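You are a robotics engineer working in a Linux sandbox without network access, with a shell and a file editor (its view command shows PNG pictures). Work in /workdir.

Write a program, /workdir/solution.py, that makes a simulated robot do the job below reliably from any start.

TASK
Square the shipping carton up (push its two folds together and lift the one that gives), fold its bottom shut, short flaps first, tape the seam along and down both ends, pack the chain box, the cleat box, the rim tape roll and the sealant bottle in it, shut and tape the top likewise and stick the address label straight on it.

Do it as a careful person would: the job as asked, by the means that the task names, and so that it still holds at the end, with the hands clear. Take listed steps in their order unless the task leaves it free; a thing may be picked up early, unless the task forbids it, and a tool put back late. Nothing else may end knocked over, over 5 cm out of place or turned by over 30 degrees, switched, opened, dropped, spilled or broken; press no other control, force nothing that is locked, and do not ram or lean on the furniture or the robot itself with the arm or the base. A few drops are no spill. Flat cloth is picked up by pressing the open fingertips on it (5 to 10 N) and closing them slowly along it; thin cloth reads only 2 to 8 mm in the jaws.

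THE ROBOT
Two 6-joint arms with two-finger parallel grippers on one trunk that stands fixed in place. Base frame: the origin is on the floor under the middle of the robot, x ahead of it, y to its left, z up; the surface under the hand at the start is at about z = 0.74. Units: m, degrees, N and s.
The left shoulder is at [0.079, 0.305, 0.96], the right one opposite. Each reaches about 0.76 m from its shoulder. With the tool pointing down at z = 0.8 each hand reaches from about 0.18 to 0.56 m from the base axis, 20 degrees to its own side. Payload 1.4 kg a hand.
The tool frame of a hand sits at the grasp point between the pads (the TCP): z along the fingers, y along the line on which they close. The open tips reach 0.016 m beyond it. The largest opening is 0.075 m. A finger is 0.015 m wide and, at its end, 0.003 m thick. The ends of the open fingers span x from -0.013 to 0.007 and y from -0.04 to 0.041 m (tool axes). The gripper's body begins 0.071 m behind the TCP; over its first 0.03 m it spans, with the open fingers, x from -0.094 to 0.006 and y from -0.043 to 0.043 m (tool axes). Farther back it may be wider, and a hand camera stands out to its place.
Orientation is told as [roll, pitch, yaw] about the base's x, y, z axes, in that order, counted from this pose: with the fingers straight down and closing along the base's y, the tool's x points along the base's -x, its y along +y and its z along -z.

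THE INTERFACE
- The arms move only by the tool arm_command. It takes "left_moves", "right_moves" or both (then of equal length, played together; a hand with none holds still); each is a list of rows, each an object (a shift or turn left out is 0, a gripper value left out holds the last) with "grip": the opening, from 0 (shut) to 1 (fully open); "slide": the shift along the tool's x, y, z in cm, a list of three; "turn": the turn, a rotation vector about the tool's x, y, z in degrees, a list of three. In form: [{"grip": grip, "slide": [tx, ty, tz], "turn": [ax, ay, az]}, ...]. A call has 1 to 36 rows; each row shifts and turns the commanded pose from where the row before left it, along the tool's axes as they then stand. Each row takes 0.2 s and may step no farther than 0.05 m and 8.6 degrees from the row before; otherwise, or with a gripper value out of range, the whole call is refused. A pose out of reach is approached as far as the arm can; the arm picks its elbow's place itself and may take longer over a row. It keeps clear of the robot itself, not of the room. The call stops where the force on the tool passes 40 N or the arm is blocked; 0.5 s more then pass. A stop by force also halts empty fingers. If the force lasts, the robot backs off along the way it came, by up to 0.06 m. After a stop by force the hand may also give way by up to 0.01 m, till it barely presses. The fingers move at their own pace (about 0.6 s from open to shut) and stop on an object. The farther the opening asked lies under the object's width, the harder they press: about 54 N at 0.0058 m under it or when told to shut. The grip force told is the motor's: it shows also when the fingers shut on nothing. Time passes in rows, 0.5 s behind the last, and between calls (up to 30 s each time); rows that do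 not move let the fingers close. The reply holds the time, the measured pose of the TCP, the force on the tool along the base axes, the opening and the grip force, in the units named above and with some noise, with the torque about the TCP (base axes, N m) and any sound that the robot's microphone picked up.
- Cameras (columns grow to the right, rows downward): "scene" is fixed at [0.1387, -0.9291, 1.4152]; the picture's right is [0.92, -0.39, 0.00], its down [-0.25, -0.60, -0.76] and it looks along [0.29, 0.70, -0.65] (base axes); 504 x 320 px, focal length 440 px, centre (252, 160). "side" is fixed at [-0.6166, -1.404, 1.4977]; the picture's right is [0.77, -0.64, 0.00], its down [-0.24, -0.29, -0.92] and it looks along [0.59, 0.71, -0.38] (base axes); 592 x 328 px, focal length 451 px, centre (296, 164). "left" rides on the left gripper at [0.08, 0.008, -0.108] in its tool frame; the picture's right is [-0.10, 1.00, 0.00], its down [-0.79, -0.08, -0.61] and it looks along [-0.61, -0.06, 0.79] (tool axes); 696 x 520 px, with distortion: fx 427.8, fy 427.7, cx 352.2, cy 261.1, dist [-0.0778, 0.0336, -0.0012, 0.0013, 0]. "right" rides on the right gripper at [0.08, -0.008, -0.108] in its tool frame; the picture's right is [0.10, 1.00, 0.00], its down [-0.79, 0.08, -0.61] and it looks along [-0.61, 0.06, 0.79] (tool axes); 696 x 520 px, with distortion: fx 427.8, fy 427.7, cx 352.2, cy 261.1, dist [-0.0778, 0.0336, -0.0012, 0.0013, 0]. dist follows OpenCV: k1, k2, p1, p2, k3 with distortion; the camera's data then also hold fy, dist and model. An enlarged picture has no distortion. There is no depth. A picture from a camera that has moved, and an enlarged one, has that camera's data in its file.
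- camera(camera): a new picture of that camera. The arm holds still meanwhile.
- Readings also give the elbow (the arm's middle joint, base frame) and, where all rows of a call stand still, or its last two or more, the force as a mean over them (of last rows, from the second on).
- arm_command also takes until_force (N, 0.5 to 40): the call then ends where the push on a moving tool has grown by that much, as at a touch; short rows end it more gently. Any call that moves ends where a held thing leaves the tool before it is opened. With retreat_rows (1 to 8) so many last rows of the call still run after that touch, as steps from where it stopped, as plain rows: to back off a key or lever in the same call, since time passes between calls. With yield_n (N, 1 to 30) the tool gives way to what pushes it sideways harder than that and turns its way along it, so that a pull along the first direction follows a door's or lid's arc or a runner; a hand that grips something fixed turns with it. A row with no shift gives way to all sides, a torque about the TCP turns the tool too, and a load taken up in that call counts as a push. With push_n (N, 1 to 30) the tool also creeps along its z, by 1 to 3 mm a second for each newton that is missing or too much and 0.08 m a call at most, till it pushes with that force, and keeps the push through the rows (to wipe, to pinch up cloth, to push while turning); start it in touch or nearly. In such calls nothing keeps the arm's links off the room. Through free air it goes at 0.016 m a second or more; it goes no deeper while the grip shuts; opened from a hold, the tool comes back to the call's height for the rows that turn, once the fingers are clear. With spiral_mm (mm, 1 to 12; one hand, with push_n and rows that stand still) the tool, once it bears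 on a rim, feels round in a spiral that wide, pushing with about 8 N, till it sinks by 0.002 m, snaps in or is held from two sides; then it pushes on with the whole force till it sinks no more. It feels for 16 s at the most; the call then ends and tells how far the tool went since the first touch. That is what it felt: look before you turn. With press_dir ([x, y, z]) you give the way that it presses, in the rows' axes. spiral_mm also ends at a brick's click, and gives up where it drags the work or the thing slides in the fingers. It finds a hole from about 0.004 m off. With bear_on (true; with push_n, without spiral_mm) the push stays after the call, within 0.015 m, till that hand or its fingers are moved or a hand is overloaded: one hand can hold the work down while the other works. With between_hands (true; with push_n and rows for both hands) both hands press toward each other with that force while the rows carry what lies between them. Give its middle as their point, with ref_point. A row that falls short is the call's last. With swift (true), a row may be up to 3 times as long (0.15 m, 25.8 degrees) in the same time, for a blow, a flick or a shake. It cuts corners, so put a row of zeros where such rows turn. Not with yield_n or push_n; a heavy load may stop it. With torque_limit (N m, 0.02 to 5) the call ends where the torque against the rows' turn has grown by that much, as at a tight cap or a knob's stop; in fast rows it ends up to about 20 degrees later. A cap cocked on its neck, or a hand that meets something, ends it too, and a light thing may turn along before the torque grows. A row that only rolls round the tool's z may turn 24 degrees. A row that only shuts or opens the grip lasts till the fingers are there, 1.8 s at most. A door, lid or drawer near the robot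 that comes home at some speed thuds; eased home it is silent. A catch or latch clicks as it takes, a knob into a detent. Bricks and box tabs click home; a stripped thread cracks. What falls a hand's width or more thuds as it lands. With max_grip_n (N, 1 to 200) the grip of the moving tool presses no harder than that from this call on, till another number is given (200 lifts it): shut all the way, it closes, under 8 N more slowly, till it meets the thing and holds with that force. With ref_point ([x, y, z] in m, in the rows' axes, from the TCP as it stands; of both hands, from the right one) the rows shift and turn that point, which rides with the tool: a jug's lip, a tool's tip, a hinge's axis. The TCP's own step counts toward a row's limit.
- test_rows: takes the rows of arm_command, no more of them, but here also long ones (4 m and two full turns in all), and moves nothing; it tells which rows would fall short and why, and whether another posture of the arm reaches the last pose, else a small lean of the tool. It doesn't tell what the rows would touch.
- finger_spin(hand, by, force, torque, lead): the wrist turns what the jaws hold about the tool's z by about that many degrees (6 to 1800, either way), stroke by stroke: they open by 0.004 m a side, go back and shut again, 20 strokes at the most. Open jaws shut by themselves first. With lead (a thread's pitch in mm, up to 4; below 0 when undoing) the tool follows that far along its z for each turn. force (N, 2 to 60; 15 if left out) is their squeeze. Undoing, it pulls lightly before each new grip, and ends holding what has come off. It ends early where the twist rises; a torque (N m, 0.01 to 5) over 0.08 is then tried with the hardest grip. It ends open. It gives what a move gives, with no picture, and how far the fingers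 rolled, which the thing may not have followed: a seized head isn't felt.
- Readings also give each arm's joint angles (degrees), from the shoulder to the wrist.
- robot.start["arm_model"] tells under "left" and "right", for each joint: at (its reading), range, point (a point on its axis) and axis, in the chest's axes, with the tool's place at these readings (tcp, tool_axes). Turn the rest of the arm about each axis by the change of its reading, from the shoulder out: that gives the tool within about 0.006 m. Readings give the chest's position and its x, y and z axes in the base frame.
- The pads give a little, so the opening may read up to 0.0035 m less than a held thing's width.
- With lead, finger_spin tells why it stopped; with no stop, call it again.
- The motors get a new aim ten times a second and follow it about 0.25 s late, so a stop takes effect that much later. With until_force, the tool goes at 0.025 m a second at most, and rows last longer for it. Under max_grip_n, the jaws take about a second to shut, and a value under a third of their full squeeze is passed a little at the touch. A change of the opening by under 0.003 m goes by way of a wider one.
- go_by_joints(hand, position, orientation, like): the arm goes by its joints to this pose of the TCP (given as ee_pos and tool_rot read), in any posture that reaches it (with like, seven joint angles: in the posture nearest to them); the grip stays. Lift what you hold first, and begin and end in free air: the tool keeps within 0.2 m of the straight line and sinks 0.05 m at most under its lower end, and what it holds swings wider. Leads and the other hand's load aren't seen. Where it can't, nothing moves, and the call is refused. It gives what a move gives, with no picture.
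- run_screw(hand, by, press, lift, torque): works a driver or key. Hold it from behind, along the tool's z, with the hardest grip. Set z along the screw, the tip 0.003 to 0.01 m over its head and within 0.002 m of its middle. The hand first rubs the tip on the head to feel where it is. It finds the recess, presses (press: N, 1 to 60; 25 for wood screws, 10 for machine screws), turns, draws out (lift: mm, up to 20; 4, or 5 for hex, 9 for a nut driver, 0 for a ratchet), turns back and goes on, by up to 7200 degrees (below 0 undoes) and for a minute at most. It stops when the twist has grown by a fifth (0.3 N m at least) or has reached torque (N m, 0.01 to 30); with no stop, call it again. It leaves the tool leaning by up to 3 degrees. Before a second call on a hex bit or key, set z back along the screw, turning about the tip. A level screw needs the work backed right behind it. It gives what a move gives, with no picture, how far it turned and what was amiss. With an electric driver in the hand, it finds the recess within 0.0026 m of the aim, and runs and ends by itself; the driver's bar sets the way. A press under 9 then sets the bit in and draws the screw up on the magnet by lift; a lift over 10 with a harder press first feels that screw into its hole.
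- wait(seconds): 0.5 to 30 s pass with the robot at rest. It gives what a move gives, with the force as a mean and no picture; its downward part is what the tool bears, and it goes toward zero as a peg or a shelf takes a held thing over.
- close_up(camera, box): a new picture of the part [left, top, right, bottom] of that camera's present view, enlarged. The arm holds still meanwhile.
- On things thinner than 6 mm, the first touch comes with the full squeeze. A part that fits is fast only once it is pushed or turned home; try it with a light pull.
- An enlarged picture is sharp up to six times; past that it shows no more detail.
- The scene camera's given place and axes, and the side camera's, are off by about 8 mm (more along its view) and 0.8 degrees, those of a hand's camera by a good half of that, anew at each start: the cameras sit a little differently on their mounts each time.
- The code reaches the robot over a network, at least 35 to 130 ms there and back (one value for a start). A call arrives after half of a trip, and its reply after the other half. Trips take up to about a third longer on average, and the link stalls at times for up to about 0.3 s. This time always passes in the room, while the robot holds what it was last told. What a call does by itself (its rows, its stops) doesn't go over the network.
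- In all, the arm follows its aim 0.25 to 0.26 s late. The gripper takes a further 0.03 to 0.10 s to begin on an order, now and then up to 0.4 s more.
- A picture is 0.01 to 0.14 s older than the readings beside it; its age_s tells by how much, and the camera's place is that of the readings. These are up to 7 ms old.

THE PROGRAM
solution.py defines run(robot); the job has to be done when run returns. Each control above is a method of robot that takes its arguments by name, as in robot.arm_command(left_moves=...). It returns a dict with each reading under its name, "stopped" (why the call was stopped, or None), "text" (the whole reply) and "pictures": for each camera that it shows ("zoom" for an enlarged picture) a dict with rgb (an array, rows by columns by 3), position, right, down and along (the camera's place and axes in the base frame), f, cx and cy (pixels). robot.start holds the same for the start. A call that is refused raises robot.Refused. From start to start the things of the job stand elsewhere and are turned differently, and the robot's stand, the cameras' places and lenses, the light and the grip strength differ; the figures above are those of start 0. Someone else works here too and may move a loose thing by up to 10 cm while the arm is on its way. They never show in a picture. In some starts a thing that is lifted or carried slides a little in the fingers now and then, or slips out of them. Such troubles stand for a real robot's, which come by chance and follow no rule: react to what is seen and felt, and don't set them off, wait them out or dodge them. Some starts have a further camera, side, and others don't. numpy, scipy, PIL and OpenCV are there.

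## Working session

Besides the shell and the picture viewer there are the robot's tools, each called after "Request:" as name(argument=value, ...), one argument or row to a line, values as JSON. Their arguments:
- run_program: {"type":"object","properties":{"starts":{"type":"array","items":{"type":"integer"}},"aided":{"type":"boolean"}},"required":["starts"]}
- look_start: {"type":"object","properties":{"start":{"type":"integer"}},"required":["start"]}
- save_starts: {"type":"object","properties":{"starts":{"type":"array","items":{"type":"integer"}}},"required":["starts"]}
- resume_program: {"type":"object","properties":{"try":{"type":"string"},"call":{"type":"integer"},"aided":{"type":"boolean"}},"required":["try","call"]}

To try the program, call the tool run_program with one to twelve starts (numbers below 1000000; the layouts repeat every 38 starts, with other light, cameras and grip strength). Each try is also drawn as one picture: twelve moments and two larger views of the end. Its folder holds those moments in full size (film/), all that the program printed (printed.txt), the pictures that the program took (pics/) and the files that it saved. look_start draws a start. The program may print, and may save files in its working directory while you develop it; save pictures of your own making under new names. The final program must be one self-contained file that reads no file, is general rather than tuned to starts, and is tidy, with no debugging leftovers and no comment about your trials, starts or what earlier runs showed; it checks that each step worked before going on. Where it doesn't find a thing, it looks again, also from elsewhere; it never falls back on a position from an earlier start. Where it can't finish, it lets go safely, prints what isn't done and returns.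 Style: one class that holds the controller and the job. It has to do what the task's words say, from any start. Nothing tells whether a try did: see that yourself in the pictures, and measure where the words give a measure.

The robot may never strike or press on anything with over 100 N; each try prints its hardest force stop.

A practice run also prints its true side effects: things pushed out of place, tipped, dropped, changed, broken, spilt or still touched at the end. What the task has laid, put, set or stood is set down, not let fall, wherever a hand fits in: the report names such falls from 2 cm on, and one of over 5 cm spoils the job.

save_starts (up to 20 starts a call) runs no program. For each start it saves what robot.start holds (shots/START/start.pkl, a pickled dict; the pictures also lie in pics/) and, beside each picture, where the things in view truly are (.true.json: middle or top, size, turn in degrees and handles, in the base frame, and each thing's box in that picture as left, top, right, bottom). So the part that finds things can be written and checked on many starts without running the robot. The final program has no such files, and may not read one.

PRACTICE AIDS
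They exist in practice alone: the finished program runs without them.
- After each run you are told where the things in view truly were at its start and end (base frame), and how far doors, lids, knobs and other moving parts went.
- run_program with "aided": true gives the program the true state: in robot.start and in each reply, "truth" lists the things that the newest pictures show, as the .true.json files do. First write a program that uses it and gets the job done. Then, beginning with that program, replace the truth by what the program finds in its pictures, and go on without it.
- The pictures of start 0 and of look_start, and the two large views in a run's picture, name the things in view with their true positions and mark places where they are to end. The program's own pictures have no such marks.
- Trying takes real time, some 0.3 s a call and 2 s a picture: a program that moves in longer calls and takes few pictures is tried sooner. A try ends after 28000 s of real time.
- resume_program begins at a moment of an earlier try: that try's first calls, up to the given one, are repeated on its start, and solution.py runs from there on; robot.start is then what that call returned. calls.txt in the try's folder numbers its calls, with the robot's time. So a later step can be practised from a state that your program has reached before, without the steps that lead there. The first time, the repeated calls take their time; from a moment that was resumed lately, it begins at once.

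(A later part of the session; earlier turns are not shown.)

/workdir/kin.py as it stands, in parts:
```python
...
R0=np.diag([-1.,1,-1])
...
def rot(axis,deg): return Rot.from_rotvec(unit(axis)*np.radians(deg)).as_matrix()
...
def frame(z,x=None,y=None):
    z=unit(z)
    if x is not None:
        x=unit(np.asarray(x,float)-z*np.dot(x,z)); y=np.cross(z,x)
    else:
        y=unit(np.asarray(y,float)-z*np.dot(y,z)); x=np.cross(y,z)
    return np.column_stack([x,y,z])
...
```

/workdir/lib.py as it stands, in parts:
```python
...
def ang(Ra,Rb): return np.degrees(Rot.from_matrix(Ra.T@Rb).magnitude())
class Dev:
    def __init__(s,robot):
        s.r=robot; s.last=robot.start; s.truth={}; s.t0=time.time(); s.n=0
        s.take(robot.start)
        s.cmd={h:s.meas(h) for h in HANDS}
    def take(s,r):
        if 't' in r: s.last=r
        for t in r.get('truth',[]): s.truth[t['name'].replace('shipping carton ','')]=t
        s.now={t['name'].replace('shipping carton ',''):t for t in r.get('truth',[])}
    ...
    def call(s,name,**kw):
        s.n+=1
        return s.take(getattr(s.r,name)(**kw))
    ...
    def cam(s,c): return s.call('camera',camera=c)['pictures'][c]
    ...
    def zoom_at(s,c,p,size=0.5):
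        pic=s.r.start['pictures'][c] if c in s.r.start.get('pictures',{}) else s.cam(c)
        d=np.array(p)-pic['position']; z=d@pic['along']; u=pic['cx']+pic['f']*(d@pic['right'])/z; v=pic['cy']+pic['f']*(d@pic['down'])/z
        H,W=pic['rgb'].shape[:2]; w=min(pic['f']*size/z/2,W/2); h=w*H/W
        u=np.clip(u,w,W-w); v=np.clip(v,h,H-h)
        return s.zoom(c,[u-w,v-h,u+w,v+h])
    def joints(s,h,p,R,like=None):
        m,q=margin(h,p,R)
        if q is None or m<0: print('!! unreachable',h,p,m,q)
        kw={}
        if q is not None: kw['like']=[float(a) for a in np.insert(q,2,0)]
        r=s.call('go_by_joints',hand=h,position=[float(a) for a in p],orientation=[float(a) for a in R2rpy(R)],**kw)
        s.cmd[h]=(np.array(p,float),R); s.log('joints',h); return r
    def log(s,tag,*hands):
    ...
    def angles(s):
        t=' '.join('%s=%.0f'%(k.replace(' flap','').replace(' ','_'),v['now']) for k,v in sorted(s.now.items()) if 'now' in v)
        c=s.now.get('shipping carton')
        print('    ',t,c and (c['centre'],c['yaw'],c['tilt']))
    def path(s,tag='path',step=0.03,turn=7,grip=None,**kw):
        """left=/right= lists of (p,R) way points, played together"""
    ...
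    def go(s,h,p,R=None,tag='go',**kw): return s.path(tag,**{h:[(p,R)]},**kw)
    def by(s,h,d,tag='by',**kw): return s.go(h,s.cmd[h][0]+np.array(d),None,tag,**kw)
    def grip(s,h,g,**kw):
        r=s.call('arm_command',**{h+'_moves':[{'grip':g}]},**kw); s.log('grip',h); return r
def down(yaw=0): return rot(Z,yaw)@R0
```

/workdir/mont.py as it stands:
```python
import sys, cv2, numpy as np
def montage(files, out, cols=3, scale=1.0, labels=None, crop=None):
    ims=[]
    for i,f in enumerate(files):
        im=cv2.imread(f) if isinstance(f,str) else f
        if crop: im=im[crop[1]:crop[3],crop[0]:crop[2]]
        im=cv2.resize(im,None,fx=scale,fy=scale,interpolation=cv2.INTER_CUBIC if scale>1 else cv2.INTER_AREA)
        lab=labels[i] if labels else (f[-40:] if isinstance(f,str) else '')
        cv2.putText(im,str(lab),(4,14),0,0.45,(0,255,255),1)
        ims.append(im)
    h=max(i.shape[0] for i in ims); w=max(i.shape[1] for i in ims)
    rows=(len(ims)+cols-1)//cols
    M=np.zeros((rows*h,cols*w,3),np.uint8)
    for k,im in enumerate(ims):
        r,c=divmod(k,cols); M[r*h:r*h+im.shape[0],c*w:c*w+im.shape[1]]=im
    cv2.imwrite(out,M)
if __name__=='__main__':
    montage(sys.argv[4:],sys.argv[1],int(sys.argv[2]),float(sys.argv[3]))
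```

```bash
cd /workdir; d=$(ls -d runs/* | tail -1); cat $d/printed.txt | cut -c1-400; ls $d/pics;  python3 mont.py tmp/m.png 2 1 $(ls $d/pics/*right.png | tail -4)
```

```text
[1 1s] joints | r [ 0.301 -0.502  0.961] e[ 1 -2  1] a0.7 F[-1  0  0] w0.0750
['shipping carton', 'chain box', 'inside', 'cleat box', 'rim tape roll', 'sealant bottle', 'address label', 'right bottom flap', 'back bottom flap', 'red tape gun', 'pad pin', 'right wall', 'back wall', 'transport wedge', 'pin board', 'label feeder']
[3 3s] joints | r [ 0.4   -0.551  0.899] e[ 0 -1 -1] a0.4 F[-2  1 -1] w0.0750
['shipping carton', 'chain box', 'inside', 'cleat box', 'rim tape roll', 'sealant bottle', 'address label', 'red tape gun', 'right bottom flap', 'back bottom flap', 'right wall', 'back wall', 'right top flap', 'pad pin', 'back top flap', 'transport wedge']
{'name': 'rim tape roll', 'centre': [0.598, -0.029, 0.753], 'size': [0.056, 0.056, 0.027], 'yaw': -8.0, 'tilt': 0, 'foot_top_z': [0.74, 0.767]}
{'name': 'red tape gun', 'centre': [0.509, -0.576, 0.769], 'size': [0.307, 0.125, 0.058], 'yaw': 10.0, 'tilt': 0, 'foot_top_z': [0.74, 0.798], 'handles': [[0.42, -0.609, 0.769]]}
[5 4s] joints | r [ 0.33  -0.62   0.899] e[ 0 -1 -1] a0.2 F[1 0 0] w0.0750
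['shipping carton', 'chain box', 'inside', 'cleat box', 'rim tape roll', 'sealant bottle', 'address label', 'red tape gun', 'right bottom flap', 'pad pin', 'back bottom flap', 'right wall', 'transport wedge', 'pin board', 'label feeder', 'left bottom flap']
[7 5s] joints | r [ 0.399 -0.5    0.868] e[-1  0 -2] a0.5 F[0 0 0] w0.0750
['shipping carton', 'chain box', 'inside', 'cleat box', 'rim tape roll', 'sealant bottle', 'address label', 'red tape gun', 'right bottom flap', 'back bottom flap', 'right wall', 'back wall', 'right top flap', 'back top flap', 'pad pin', 'front bottom flap']
[9 6s] joints | r [ 0.352 -0.25   0.948] e[ 2  0 -2] a0.3 F[1 0 1] w0.0750
!! unreachable left [0.35, 0.0, 1.0] -59.5657017820962 [  33.095    67.8108  117.7023 -147.5657   46.6654 -138.6512]
Traceback (most recent call last):
  File "solution.py", line 12, in run
    d.joints('left',[0.35,0.0,1.0],frame(-Y+0.5*Z*0,x=Z)@rot(Y,35)); d.cam('left')
    ~~~~~~~~^^^^^^^^^^^^^^^^^^^^^^^^^^^^^^^^^^^^^^^^^^^^^^^^^^^^^^^
  File "/workdir/lib.py", line 36, in joints
    r=s.call('go_by_joints',hand=h,position=[float(a) for a in p],orientation=[float(a) for a in R2rpy(R)],**kw)
  File "/workdir/lib.py", line 20, in call
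    return s.take(getattr(s.r,name)(**kw))
                  ~~~~~~~~~~~~~~~~~^^^^^^
Refused: it found no way there; nothing moved
000_left.json
000_left.png
000_right.json
000_right.png
000_scene.json
000_scene.png
000_side.json
000_side.png
002_right.json
002_right.png
004_right.json
004_right.png
006_right.json
006_right.png
009_right.json
009_right.png
```

View /workdir/tmp/m.png

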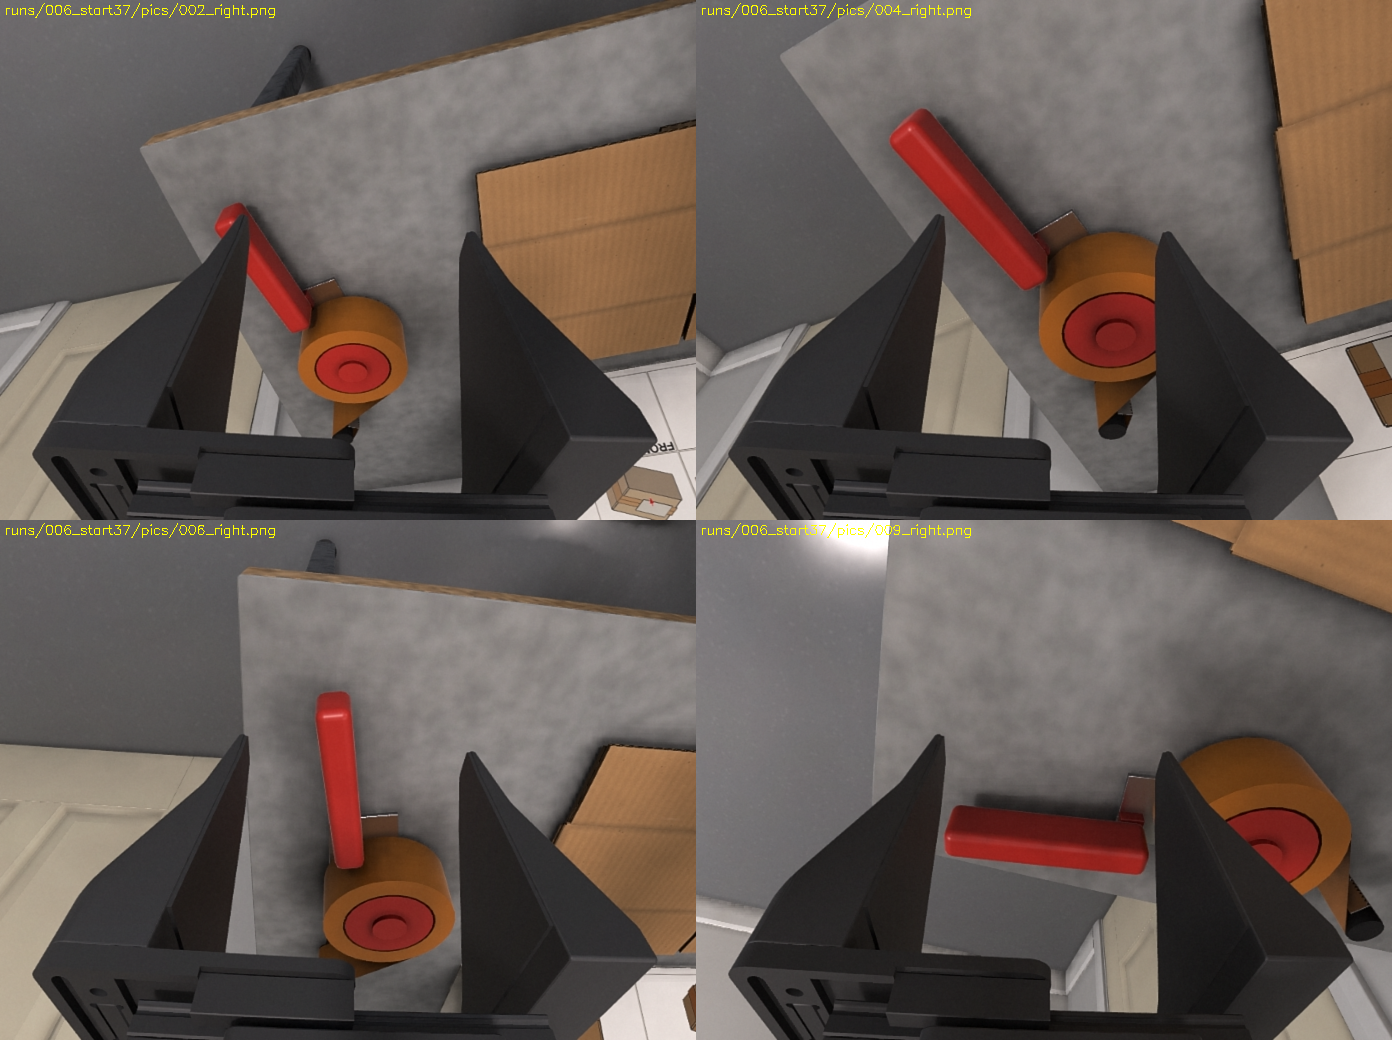

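```bash
cd /workdir; cat > solution.py <<'EOF'
import sys; sys.path.insert(0,'/workdir')
from lib import *
def run(robot):
    d=Dev(robot)
    def gun():
        d.cam('right'); print('    ',d.now.get('red tape gun'))
    d.zoom_at('side',[0.52,-0.58,0.77],0.4)
    R=down(10); h=np.array([0.42,-0.609,0.769]); a=rot(Z,10)@X
    d.joints('right',h+a*0.02+Z*0.1,R); gun()
    d.go('right',h+a*0.02+Z*0.003,step=0.02); gun()
    d.grip('right',0)
    gun()
    d.by('right',[0,0,0.12],step=0.02); gun()
    d.go('right',[0.3,-0.3,0.93],down(45)); gun()
    p=np.array([0.3,-0.3,0.93])+rot(Z,45)@[0.2,0,0]
    d.zoom_at('scene',p,0.2); d.zoom_at('scene',p-rot(Z,45)@[0.1,0,0],0.45)
    d.zoom_at('side',p-rot(Z,45)@[0.1,0,0],0.5)
    d.joints('left',[0.37,0.05,0.97],down(-90)); d.cam('left')
    d.go('right',[0.3,-0.3,0.93],down(0)); gun()
    p=np.array([0.3,-0.3,0.93])+rot(Z,0)@[0.2,0,0]
    d.zoom_at('scene',p,0.2); d.cam('left')
    d.zoom_at('side',p-rot(Z,0)@[0.1,0,0.0],0.5)
    d.go('right',[0.3,-0.3,0.93],down(-60)); gun()
    p=np.array([0.3,-0.3,0.93])+rot(Z,-60)@[0.2,0,0]
    d.zoom_at('scene',p,0.2)
    d.zoom_at('side',p-rot(Z,-60)@[0.1,0,0.0],0.5)
EOF
cat > last.sh <<'EOF'
#!/bin/bash
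cd /workdir; d=$(ls -d runs/* | tail -1); echo $d; cat $d/printed.txt | cut -c1-${1:-300}
EOF
chmod +x last.sh
```

```text
(no output)
```

Request:
run_program(
  starts=[37],
  aided=true,
)

```text
start 37: the program crashed; ended at 0 s after 2 calls; force stops 0; side effects: none; picture: runs/007_start37/film.png
truly, at the start (base frame, m): shipping carton middle [0.515, -0.165, 0.742], turned -90.0 degrees; chain box middle [0.539, 0.225, 0.754], turned -13.0 degrees; shipping carton inside top [0.468, -0.165, 0.818], turned -90.0 degrees; cleat box middle [0.376, 0.013, 0.753], turned -174.0 degrees; rim tape roll middle [0.598, -0.029, 0.753], turned -8.0 degrees; sealant bottle middle [0.329, 0.147, 0.777], turned -115.0 degrees; address label middle [0.59, 0.11, 0.815], turned -90.0 degrees; shipping carton front bottom flap middle [0.424, -0.165, 0.742], turned to 0.0 degrees (shut 90.0, open 0.0); shipping carton left bottom flap middle [0.428, -0.135, 0.748], turned to 0.0 degrees (shut 90.0, open 0.0); shipping carton back bottom flap middle [0.424, -0.315, 0.751], turned to 0.0 degrees (shut 90.0, open 0.0); shipping carton right bottom flap middle [0.428, -0.345, 0.744], turned to -0.0 degrees (shut 90.0, open 0.0); shipping carton left wall middle [0.515, -0.135, 0.748], turned to 2.0 degrees (shut 90.0, open 0.0); shipping carton back wall middle [0.515, -0.315, 0.751], turned to 178.0 degrees (shut 90.0, open 0.0); shipping carton right wall middle [0.515, -0.345, 0.744], turned to 2.0 degrees (shut 90.0, open 0.0); pad pin middle [0.465, 0.348, 0.766], turned 14.0 degrees; shipping carton left top flap middle [0.602, -0.135, 0.748], turned to 0.0 degrees (shut 90.0, open 0.0)
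truly, at the end (base frame, m): shipping carton middle [0.515, -0.165, 0.742], turned -90.0 degrees; chain box middle [0.539, 0.225, 0.754], turned -13.0 degrees; shipping carton inside top [0.468, -0.165, 0.818], turned -90.0 degrees; cleat box middle [0.376, 0.013, 0.753], turned -174.0 degrees; rim tape roll middle [0.598, -0.029, 0.753], turned -8.0 degrees; sealant bottle middle [0.329, 0.147, 0.777], turned -115.0 degrees; address label middle [0.59, 0.11, 0.815], turned -90.0 degrees; shipping carton front bottom flap middle [0.424, -0.165, 0.742], turned to 0.0 degrees (shut 90.0, open 0.0); shipping carton left bottom flap middle [0.428, -0.135, 0.748], turned to 0.0 degrees (shut 90.0, open 0.0); shipping carton back bottom flap middle [0.424, -0.315, 0.751], turned to 0.0 degrees (shut 90.0, open 0.0); shipping carton right bottom flap middle [0.428, -0.345, 0.744], turned to -0.0 degrees (shut 90.0, open 0.0); shipping carton left wall middle [0.515, -0.135, 0.748], turned to 2.0 degrees (shut 90.0, open 0.0); shipping carton back wall middle [0.515, -0.315, 0.751], turned to 178.0 degrees (shut 90.0, open 0.0); shipping carton right wall middle [0.515, -0.345, 0.744], turned to 2.0 degrees (shut 90.0, open 0.0); pad pin middle [0.465, 0.348, 0.766], turned 14.0 degrees; shipping carton left top flap middle [0.602, -0.135, 0.748], turned to 0.0 degrees (shut 90.0, open 0.0)
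truly, parts that move: shipping carton front bottom flap turns from 90 (shut) to 0 (open) degrees: 0 at the start, 0 to 0 on the way, 0 at the end; shipping carton left bottom flap turns from 90 (shut) to 0 (open) degrees: 0 at the start, 0 to 0 on the way, 0 at the end; shipping carton back bottom flap turns from 90 (shut) to 0 (open) degrees: 0 at the start, 0 to 0 on the way, 0 at the end; shipping carton right bottom flap turns from 90 (shut) to 0 (open) degrees: -0 at the start, -0 to -0 on the way, -0 at the end; shipping carton left wall turns from 90 (shut) to 0 (open) degrees: 2 at the start, 2 to 2 on the way, 2 at the end; shipping carton back wall turns from 90 (shut) to 0 (open) degrees: 178 at the start, 178 to 178 on the way, 178 at the end; shipping carton right wall turns from 90 (shut) to 0 (open) degrees: 2 at the start, 2 to 2 on the way, 2 at the end; shipping carton left top flap turns from 90 (shut) to 0 (open) degrees: 0 at the start, 0 to 0 on the way, 0 at the end
!! unreachable right [ 0.4397 -0.6055  0.869 ] -99 None
Traceback (most recent call last):
  File "solution.py", line 9, in run
    d.joints('right',h+a*0.02+Z*0.1,R); gun()
    ~~~~~~~~^^^^^^^^^^^^^^^^^^^^^^^^^^
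  File "/workdir/lib.py", line 36, in joints
    r=s.call('go_by_joints',hand=h,position=[float(a) for a in p],orientation=[float(a) for a in R2rpy(R)],**kw)
  File "/workdir/lib.py", line 20, in call
    return s.take(getattr(s.r,name)(**kw))
                  ~~~~~~~~~~~~~~~~~^^^^^^
Refused: it found no way there; nothing moved
```

```bash
cd /workdir; d=$(ls -d runs/* | tail -1); ./last.sh; python3 mont.py tmp/m.png 3 1 $(ls $d/pics/*zoom.png) $(ls $d/pics/*left.png | tail -2) $(ls $d/pics/*right.png | tail -2)
```

```text
runs/007_start37
!! unreachable right [ 0.4397 -0.6055  0.869 ] -99 None
Traceback (most recent call last):
  File "solution.py", line 9, in run
    d.joints('right',h+a*0.02+Z*0.1,R); gun()
    ~~~~~~~~^^^^^^^^^^^^^^^^^^^^^^^^^^
  File "/workdir/lib.py", line 36, in joints
    r=s.call('go_by_joints',hand=h,position=[float(a) for a in p],orientation=[float(a) for a in R2rpy(R)],**kw)
  File "/workdir/lib.py", line 20, in call
    return s.take(getattr(s.r,name)(**kw))
                  ~~~~~~~~~~~~~~~~~^^^^^^
Refused: it found no way there; nothing moved
```

View /workdir/tmp/m.png

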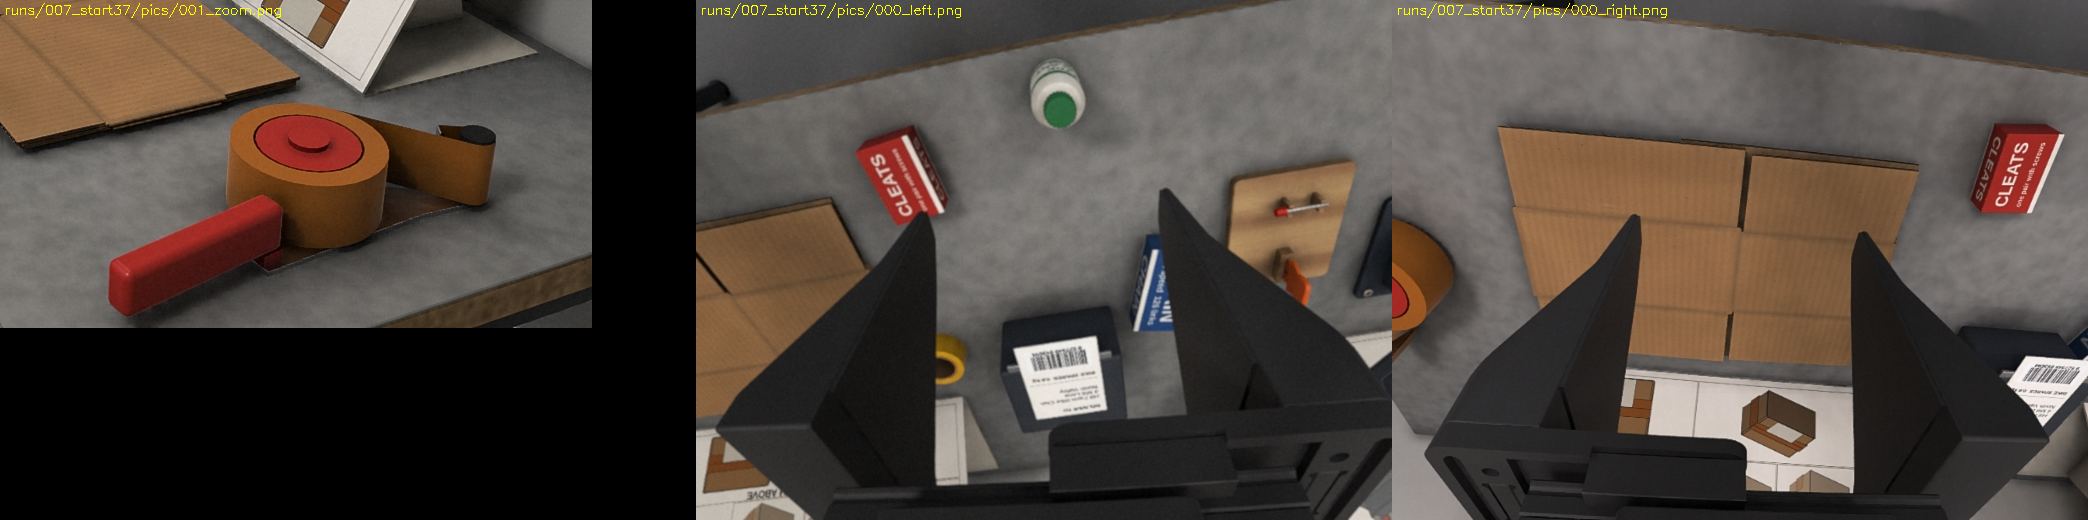

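```bash
cd /workdir; cat >> lib.py <<'EOF'
def lean(yaw=0,pitch=0): return rot(Z,yaw)@rot(Y,-pitch)@R0
EOF
cat > solution.py <<'EOF'
import sys; sys.path.insert(0,'/workdir')
from lib import *
def run(robot):
    d=Dev(robot)
    def gun():
        d.cam('right'); print('    ',d.now.get('red tape gun'))
    R=lean(10,35); h=np.array([0.42,-0.609,0.769]); a=rot(Z,10)@X
    d.joints('right',h+a*0.02+Z*0.1,R); gun()
    d.go('right',h+a*0.02+Z*0.003,step=0.02); gun()
    d.grip('right',0)
    gun()
    d.by('right',[0,0,0.12],step=0.02); gun()
    P=np.array([0.33,-0.3,0.9])
    d.go('right',P,lean(45,35)); gun()
    p=P+rot(Z,45)@[0.2,0,0]
    d.zoom_at('scene',p,0.2); d.zoom_at('scene',p-rot(Z,45)@[0.15,0,0],0.55)
    d.zoom_at('side',p-rot(Z,45)@[0.1,0,0],0.5)
    d.joints('left',[0.37,0.05,0.97],down(-90)); d.cam('left')
    d.go('right',P,lean(0,35)); gun()
    p=P+rot(Z,0)@[0.2,0,0]
    d.zoom_at('scene',p,0.2); d.cam('left')
    d.zoom_at('side',p-rot(Z,0)@[0.1,0,0.0],0.5)
    d.go('right',P+[0,-0.1,0],lean(-60,35)); gun()
    p=P+[0,-0.1,0]+rot(Z,-60)@[0.2,0,0]
    d.zoom_at('scene',p,0.2)
    d.zoom_at('side',p-rot(Z,-60)@[0.1,0,0.0],0.5)
EOF
```

```text
(no output)
```

Request:
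run_program(
  starts=[37],
  aided=true,
)

```text
start 37: the program ran to its end; ended at 15 s after 24 calls; force stops 0; side effects: pk gun is still touched; picture: runs/008_start37/film.png
truly, at the start (base frame, m): shipping carton middle [0.515, -0.165, 0.742], turned -90.0 degrees; chain box middle [0.539, 0.225, 0.754], turned -13.0 degrees; shipping carton inside top [0.468, -0.165, 0.818], turned -90.0 degrees; cleat box middle [0.376, 0.013, 0.753], turned -174.0 degrees; rim tape roll middle [0.598, -0.029, 0.753], turned -8.0 degrees; sealant bottle middle [0.329, 0.147, 0.777], turned -115.0 degrees; address label middle [0.59, 0.11, 0.815], turned -90.0 degrees; shipping carton front bottom flap middle [0.424, -0.165, 0.742], turned to 0.0 degrees (shut 90.0, open 0.0); shipping carton left bottom flap middle [0.428, -0.135, 0.748], turned to 0.0 degrees (shut 90.0, open 0.0); shipping carton back bottom flap middle [0.424, -0.315, 0.751], turned to 0.0 degrees (shut 90.0, open 0.0); shipping carton right bottom flap middle [0.428, -0.345, 0.744], turned to -0.0 degrees (shut 90.0, open 0.0); shipping carton left wall middle [0.515, -0.135, 0.748], turned to 2.0 degrees (shut 90.0, open 0.0); shipping carton back wall middle [0.515, -0.315, 0.751], turned to 178.0 degrees (shut 90.0, open 0.0); shipping carton right wall middle [0.515, -0.345, 0.744], turned to 2.0 degrees (shut 90.0, open 0.0); pad pin middle [0.465, 0.348, 0.766], turned 14.0 degrees; shipping carton left top flap middle [0.602, -0.135, 0.748], turned to 0.0 degrees (shut 90.0, open 0.0)
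truly, at the end (base frame, m): shipping carton middle [0.515, -0.165, 0.742], turned -90.0 degrees; chain box middle [0.539, 0.225, 0.754], turned -13.0 degrees; shipping carton inside top [0.468, -0.165, 0.818], turned -90.0 degrees; cleat box middle [0.376, 0.013, 0.753], turned -174.0 degrees; rim tape roll middle [0.598, -0.029, 0.753], turned -8.0 degrees; sealant bottle middle [0.329, 0.147, 0.777], turned -115.0 degrees; address label middle [0.59, 0.11, 0.815], turned -90.0 degrees; red tape gun middle [0.363, -0.437, 0.877], turned -59.0 degrees; shipping carton right bottom flap middle [0.428, -0.345, 0.744], turned to -0.0 degrees (shut 90.0, open 0.0); shipping carton back bottom flap middle [0.424, -0.315, 0.751], turned to 0.0 degrees (shut 90.0, open 0.0); shipping carton right wall middle [0.515, -0.345, 0.744], turned to 2.0 degrees (shut 90.0, open 0.0); shipping carton back wall middle [0.515, -0.315, 0.751], turned to 178.0 degrees (shut 90.0, open 0.0); shipping carton front bottom flap middle [0.424, -0.165, 0.742], turned to 0.0 degrees (shut 90.0, open 0.0); shipping carton left bottom flap middle [0.428, -0.135, 0.748], turned to 0.0 degrees (shut 90.0, open 0.0); label feeder middle [0.616, 0.11, 0.777], turned -90.0 degrees; shipping carton left wall middle [0.515, -0.135, 0.748], turned to 2.0 degrees (shut 90.0, open 0.0)
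truly, parts that move: shipping carton front bottom flap turns from 90 (shut) to 0 (open) degrees: 0 at the start, 0 to 0 on the way, 0 at the end; shipping carton left bottom flap turns from 90 (shut) to 0 (open) degrees: 0 at the start, 0 to 0 on the way, 0 at the end; shipping carton back bottom flap turns from 90 (shut) to 0 (open) degrees: 0 at the start, 0 to 0 on the way, 0 at the end; shipping carton right bottom flap turns from 90 (shut) to 0 (open) degrees: -0 at the start, -0 to -0 on the way, -0 at the end; shipping carton left wall turns from 90 (shut) to 0 (open) degrees: 2 at the start, 2 to 2 on the way, 2 at the end; shipping carton back wall turns from 90 (shut) to 0 (open) degrees: 178 at the start, 178 to 178 on the way, 178 at the end; shipping carton right wall turns from 90 (shut) to 0 (open) degrees: 2 at the start, 2 to 2 on the way, 2 at the end; shipping carton left top flap turns from 90 (shut) to 0 (open) degrees: 0 at the start, 0 to 0 on the way, 0 at the end
[1 2s] joints | r [ 0.437 -0.609  0.872] e[-2 -4  3] a0.7 F[ 1 -2  0] w0.0750
     {'name': 'red tape gun', 'centre': [0.509, -0.576, 0.769], 'size': [0.307, 0.125, 0.058], 'yaw': 10.0, 'tilt': 0, 'foot_top_z': [0.74, 0.798], 'handles': [[0.42, -0.609, 0.769]]}
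[3 3s] go | r [ 0.44  -0.608  0.776] e[ 0 -2  4] a0.3 F[-1  1  0] w0.0750
     {'name': 'red tape gun', 'centre': [0.509, -0.576, 0.769], 'size': [0.307, 0.125, 0.058], 'yaw': 10.0, 'tilt': 0, 'foot_top_z': [0.74, 0.798], 'handles': [[0.42, -0.609, 0.769]]}
[5 4s] grip | r [ 0.44  -0.609  0.776] e[ 1 -3  3] a0.7 F[-3  1  0] w0.0219
     {'name': 'red tape gun', 'centre': [0.509, -0.573, 0.769], 'size': [0.307, 0.125, 0.058], 'yaw': 9.0, 'tilt': 0, 'foot_top_z': [0.74, 0.799], 'handles': [[0.419, -0.605, 0.769]]}
[7 6s] by | r [ 0.427 -0.601  0.868] e[-12   4 -24] a5.1 F[-1  1 -5] w0.0219
     {'name': 'red tape gun', 'centre': [0.493, -0.566, 0.856], 'size': [0.307, 0.125, 0.058], 'yaw': 9.0, 'tilt': 6, 'foot_top_z': [0.809, 0.902], 'handles': [[0.404, -0.598, 0.863]]}
[9 9s] go | r [ 0.318 -0.305  0.888] e[-12  -5 -12] a4.5 F[ 1 -2 -4] w0.0219
     {'name': 'red tape gun', 'centre': [0.354, -0.245, 0.878], 'size': [0.307, 0.125, 0.058], 'yaw': 44.0, 'tilt': 5, 'foot_top_z': [0.834, 0.922], 'handles': [[0.299, -0.323, 0.886]]}
[14 10s] joints | l [0.37  0.05  0.972] e[1 0 2] a0.6 F[-2  2 -1] w0.0750
[16 12s] go | r [ 0.308 -0.302  0.884] e[-22  -2 -16] a5.9 F[ 0  0 -4] w0.0219
     {'name': 'red tape gun', 'centre': [0.376, -0.288, 0.87], 'size': [0.307, 0.125, 0.058], 'yaw': -1.0, 'tilt': 7, 'foot_top_z': [0.821, 0.919], 'handles': [[0.283, -0.304, 0.882]]}
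[21 15s] go | r [ 0.314 -0.39   0.886] e[-16  10 -14] a5.1 F[-1  1 -4] w0.0219
     {'name': 'red tape gun', 'centre': [0.363, -0.437, 0.877], 'size': [0.307, 0.125, 0.058], 'yaw': -59.0, 'tilt': 6, 'foot_top_z': [0.832, 0.921], 'handles': [[0.3, -0.367, 0.884]]}
```

```bash
cd /workdir; d=$(ls -d runs/* | tail -1); python3 mont.py tmp/m.png 3 1 $(ls $d/pics/*zoom.png);  python3 mont.py tmp/m2.png 2 1 $(ls $d/pics/*left.png | tail -2) $(ls $d/pics/*right.png | tail -2)
```

```text
(no output)
```

View /workdir/tmp/m.png

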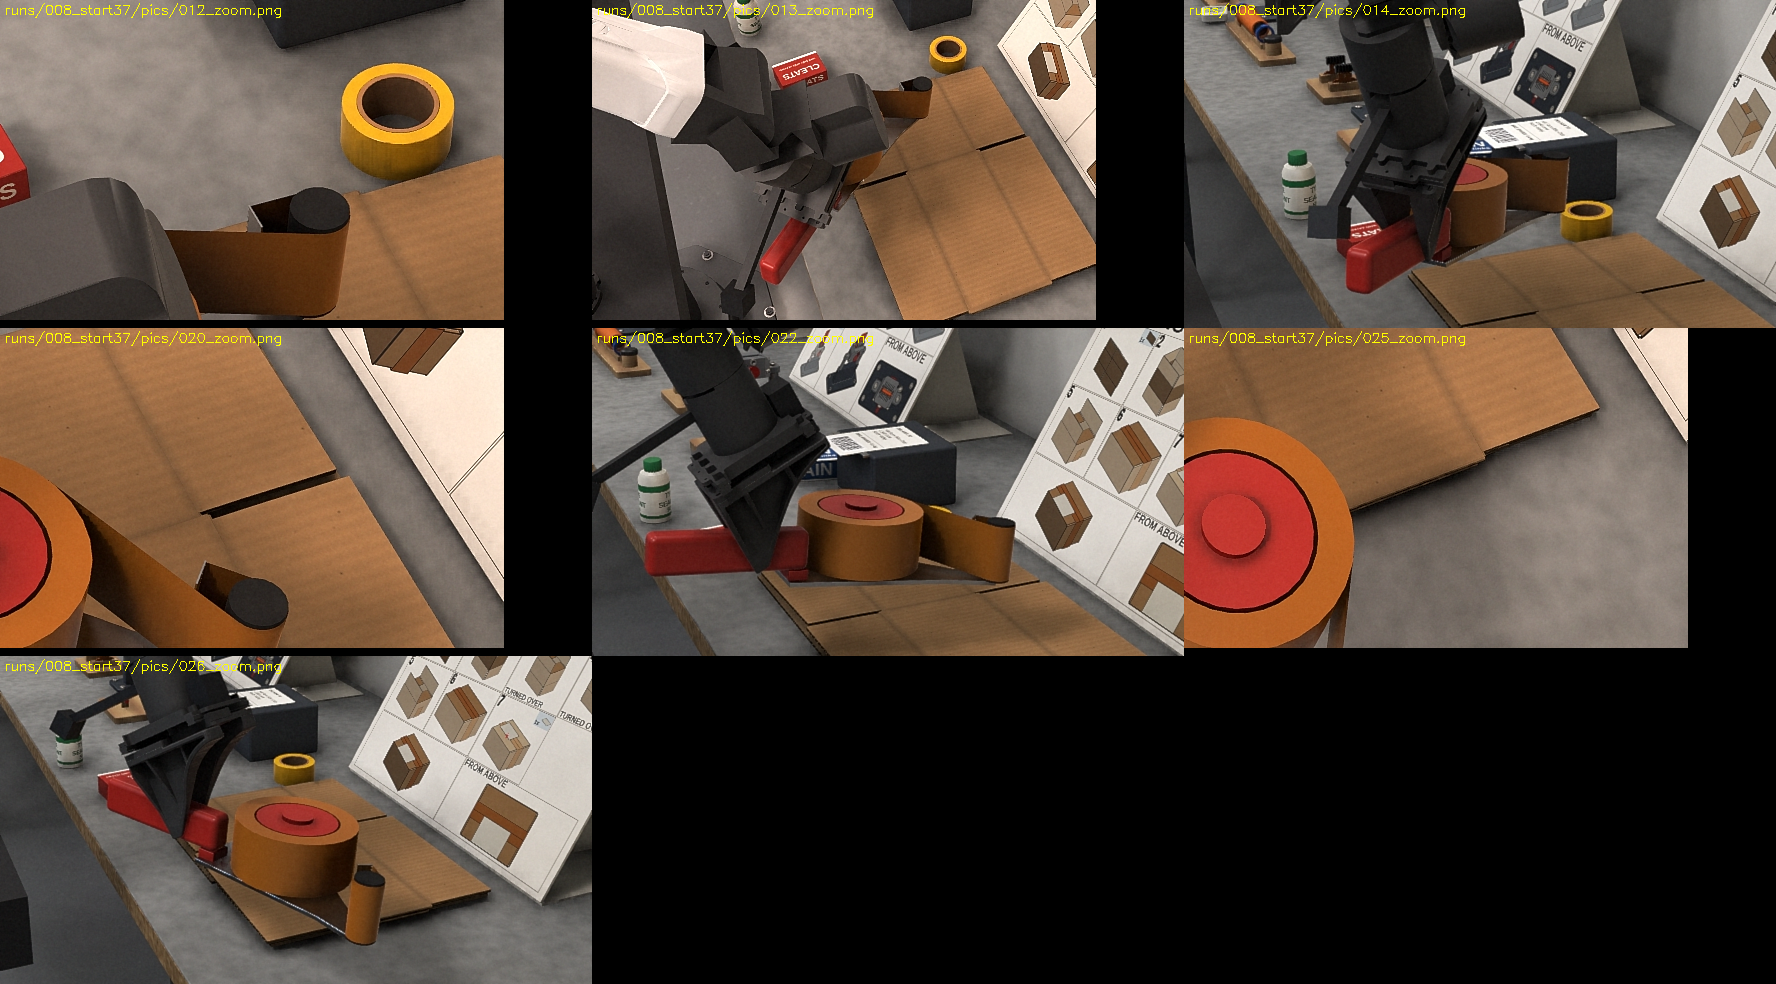

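View /workdir/tmp/m2.png

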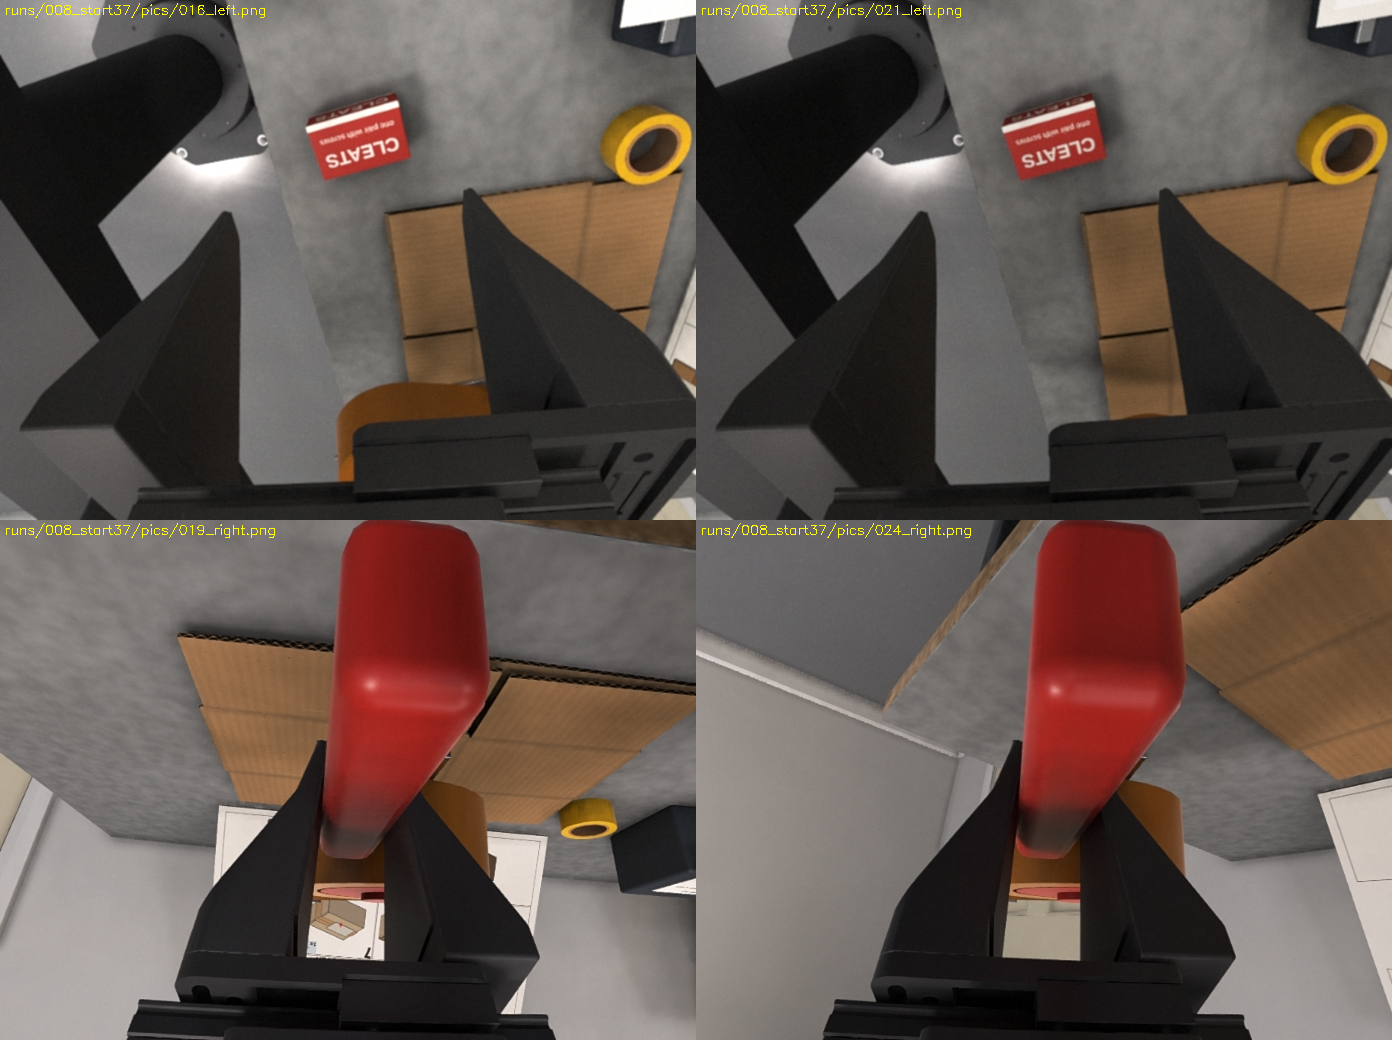

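```bash
cd /workdir
python3 - <<'EOF'
s=open('lib.py').read()
s=s.replace("class Dev:","_log=open('log.txt','w')\ndef print(*a):\n    _log.write(' '.join(str(x) for x in a)+'\\n'); _log.flush()\nclass Dev:")
open('lib.py','w').write(s)
EOF
cat > last.sh <<'EOF'
#!/bin/bash
cd /workdir; d=$(ls -d runs/* | tail -1); echo $d; cat $d/log.txt | cut -c1-${1:-300}
EOF
cat >> lib.py <<'EOF'
TIP=np.array([-0.003,0,0.016])
def tcp(tip,R): return np.array(tip)-R@TIP
EOF
cat > solution.py <<'EOF'
import sys; sys.path.insert(0,'/workdir')
from lib import *
def run(robot):
    d=Dev(robot)
    C=[0.5,-0.2,0.8]
    RL=lean(-38,35); RR=frame([0.35,0.55,-0.75],x=[-1,0,0])
    d.path(left=[d.cmd['left']],right=[d.cmd['right']],grip={'left':0,'right':0})
    d.joints('left',tcp([0.515,-0.045,0.81],RL),RL)
    d.joints('right',tcp([0.515,-0.44,0.80],RR),RR)
    d.path(left=[(tcp([0.515,-0.045,0.735],RL),RL)],right=[(tcp([0.515,-0.44,0.735],RR),RR)],step=0.015)
    d.zoom_at('scene',C,0.7); d.angles()
    d.path(left=[(tcp([0.515,-0.06,0.735],RL),RL)],right=[(tcp([0.515,-0.40,0.738],RR),RR)],step=0.01); d.angles()
    d.zoom_at('scene',C,0.7); d.angles()
    for th in (10,20,35,50,70,90,110,130):
        t=np.radians(th); e=0.03 if th<30 else 0.015
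        d.go('right',tcp([0.515,-0.27-0.14*np.cos(t)+e,0.738+0.14*np.sin(t)],RR),step=0.01); d.angles()
        if th in (20,50,90,130): d.zoom_at('side',C,0.7); d.angles()
    d.by('right',[0,-0.15,0.03],step=0.02); d.angles()
    d.call('wait',seconds=3); d.angles()
    d.zoom_at('side',C,0.7); d.angles()
EOF
```

```text
(no output)
```

Request:
run_program(
  starts=[37],
  aided=true,
)

```text
start 37: the program ran to its end; ended at 25 s after 22 calls; force stops 1, the hardest at 40 N; side effects: none; picture: runs/009_start37/film.png
truly, at the start (base frame, m): shipping carton middle [0.515, -0.165, 0.742], turned -90.0 degrees; chain box middle [0.539, 0.225, 0.754], turned -13.0 degrees; shipping carton inside top [0.468, -0.165, 0.818], turned -90.0 degrees; cleat box middle [0.376, 0.013, 0.753], turned -174.0 degrees; rim tape roll middle [0.598, -0.029, 0.753], turned -8.0 degrees; sealant bottle middle [0.329, 0.147, 0.777], turned -115.0 degrees; address label middle [0.59, 0.11, 0.815], turned -90.0 degrees; shipping carton front bottom flap middle [0.424, -0.165, 0.742], turned to 0.0 degrees (shut 90.0, open 0.0); shipping carton left bottom flap middle [0.428, -0.135, 0.748], turned to 0.0 degrees (shut 90.0, open 0.0); shipping carton back bottom flap middle [0.424, -0.315, 0.751], turned to 0.0 degrees (shut 90.0, open 0.0); shipping carton right bottom flap middle [0.428, -0.345, 0.744], turned to -0.0 degrees (shut 90.0, open 0.0); shipping carton left wall middle [0.515, -0.135, 0.748], turned to 2.0 degrees (shut 90.0, open 0.0); shipping carton back wall middle [0.515, -0.315, 0.751], turned to 178.0 degrees (shut 90.0, open 0.0); shipping carton right wall middle [0.515, -0.345, 0.744], turned to 2.0 degrees (shut 90.0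, open 0.0); pad pin middle [0.465, 0.348, 0.766], turned 14.0 degrees; shipping carton left top flap middle [0.602, -0.135, 0.748], turned to 0.0 degrees (shut 90.0, open 0.0)
truly, at the end (base frame, m): shipping carton middle [0.548, -0.117, 0.742], turned -89.0 degrees; chain box middle [0.539, 0.225, 0.754], turned -13.0 degrees; shipping carton inside top [0.501, -0.118, 0.818], turned -89.0 degrees; cleat box middle [0.376, 0.013, 0.753], turned -174.0 degrees; rim tape roll middle [0.606, 0.025, 0.753], turned 10.0 degrees; sealant bottle middle [0.329, 0.147, 0.777], turned -115.0 degrees; address label middle [0.59, 0.113, 0.815], turned -91.0 degrees; shipping carton left wall middle [0.547, -0.087, 0.748], turned to 2.0 degrees (shut 90.0, open 0.0); shipping carton left bottom flap middle [0.46, -0.089, 0.749], turned to -0.5 degrees (shut 90.0, open 0.0); shipping carton left top flap middle [0.634, -0.085, 0.748], turned to 0.4 degrees (shut 90.0, open 0.0); label feeder middle [0.616, 0.113, 0.777], turned -91.0 degrees; shipping carton front bottom flap middle [0.456, -0.119, 0.742], turned to 0.8 degrees (shut 90.0, open 0.0); red tape gun middle [0.509, -0.576, 0.769], turned 10.0 degrees; shipping carton right wall middle [0.552, -0.297, 0.744], turned to 2.0 degrees (shut 90.0, open 0.0); shipping carton right top flap middle [0.639, -0.295, 0.745], turned to 0.6 degrees (shut 90.0, open 0.0); shipping carton right bottom flap middle [0.465, -0.299, 0.745], turned to 0.6 degrees (shut 90.0, open 0.0)
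truly, parts that move: shipping carton front bottom flap turns from 90 (shut) to 0 (open) degrees: 0 at the start, 0 to 0.8 on the way, 0.8 at the end; shipping carton left bottom flap turns from 90 (shut) to 0 (open) degrees: 0 at the start, -0.5 to 0 on the way, -0.5 at the end; shipping carton back bottom flap turns from 90 (shut) to 0 (open) degrees: 0 at the start, 0 to 0 on the way, 0 at the end; shipping carton right bottom flap turns from 90 (shut) to 0 (open) degrees: -0 at the start, -0 to 0.6 on the way, 0.6 at the end; shipping carton left wall turns from 90 (shut) to 0 (open) degrees: 2 at the start, 2 to 2 on the way, 2 at the end; shipping carton back wall turns from 90 (shut) to 0 (open) degrees: 178 at the start, 178 to 178 on the way, 178 at the end; shipping carton right wall turns from 90 (shut) to 0 (open) degrees: 2 at the start, 2 to 2 on the way, 2 at the end; shipping carton left top flap turns from 90 (shut) to 0 (open) degrees: 0 at the start, 0 to 0.9 on the way, 0.4 at the end
```

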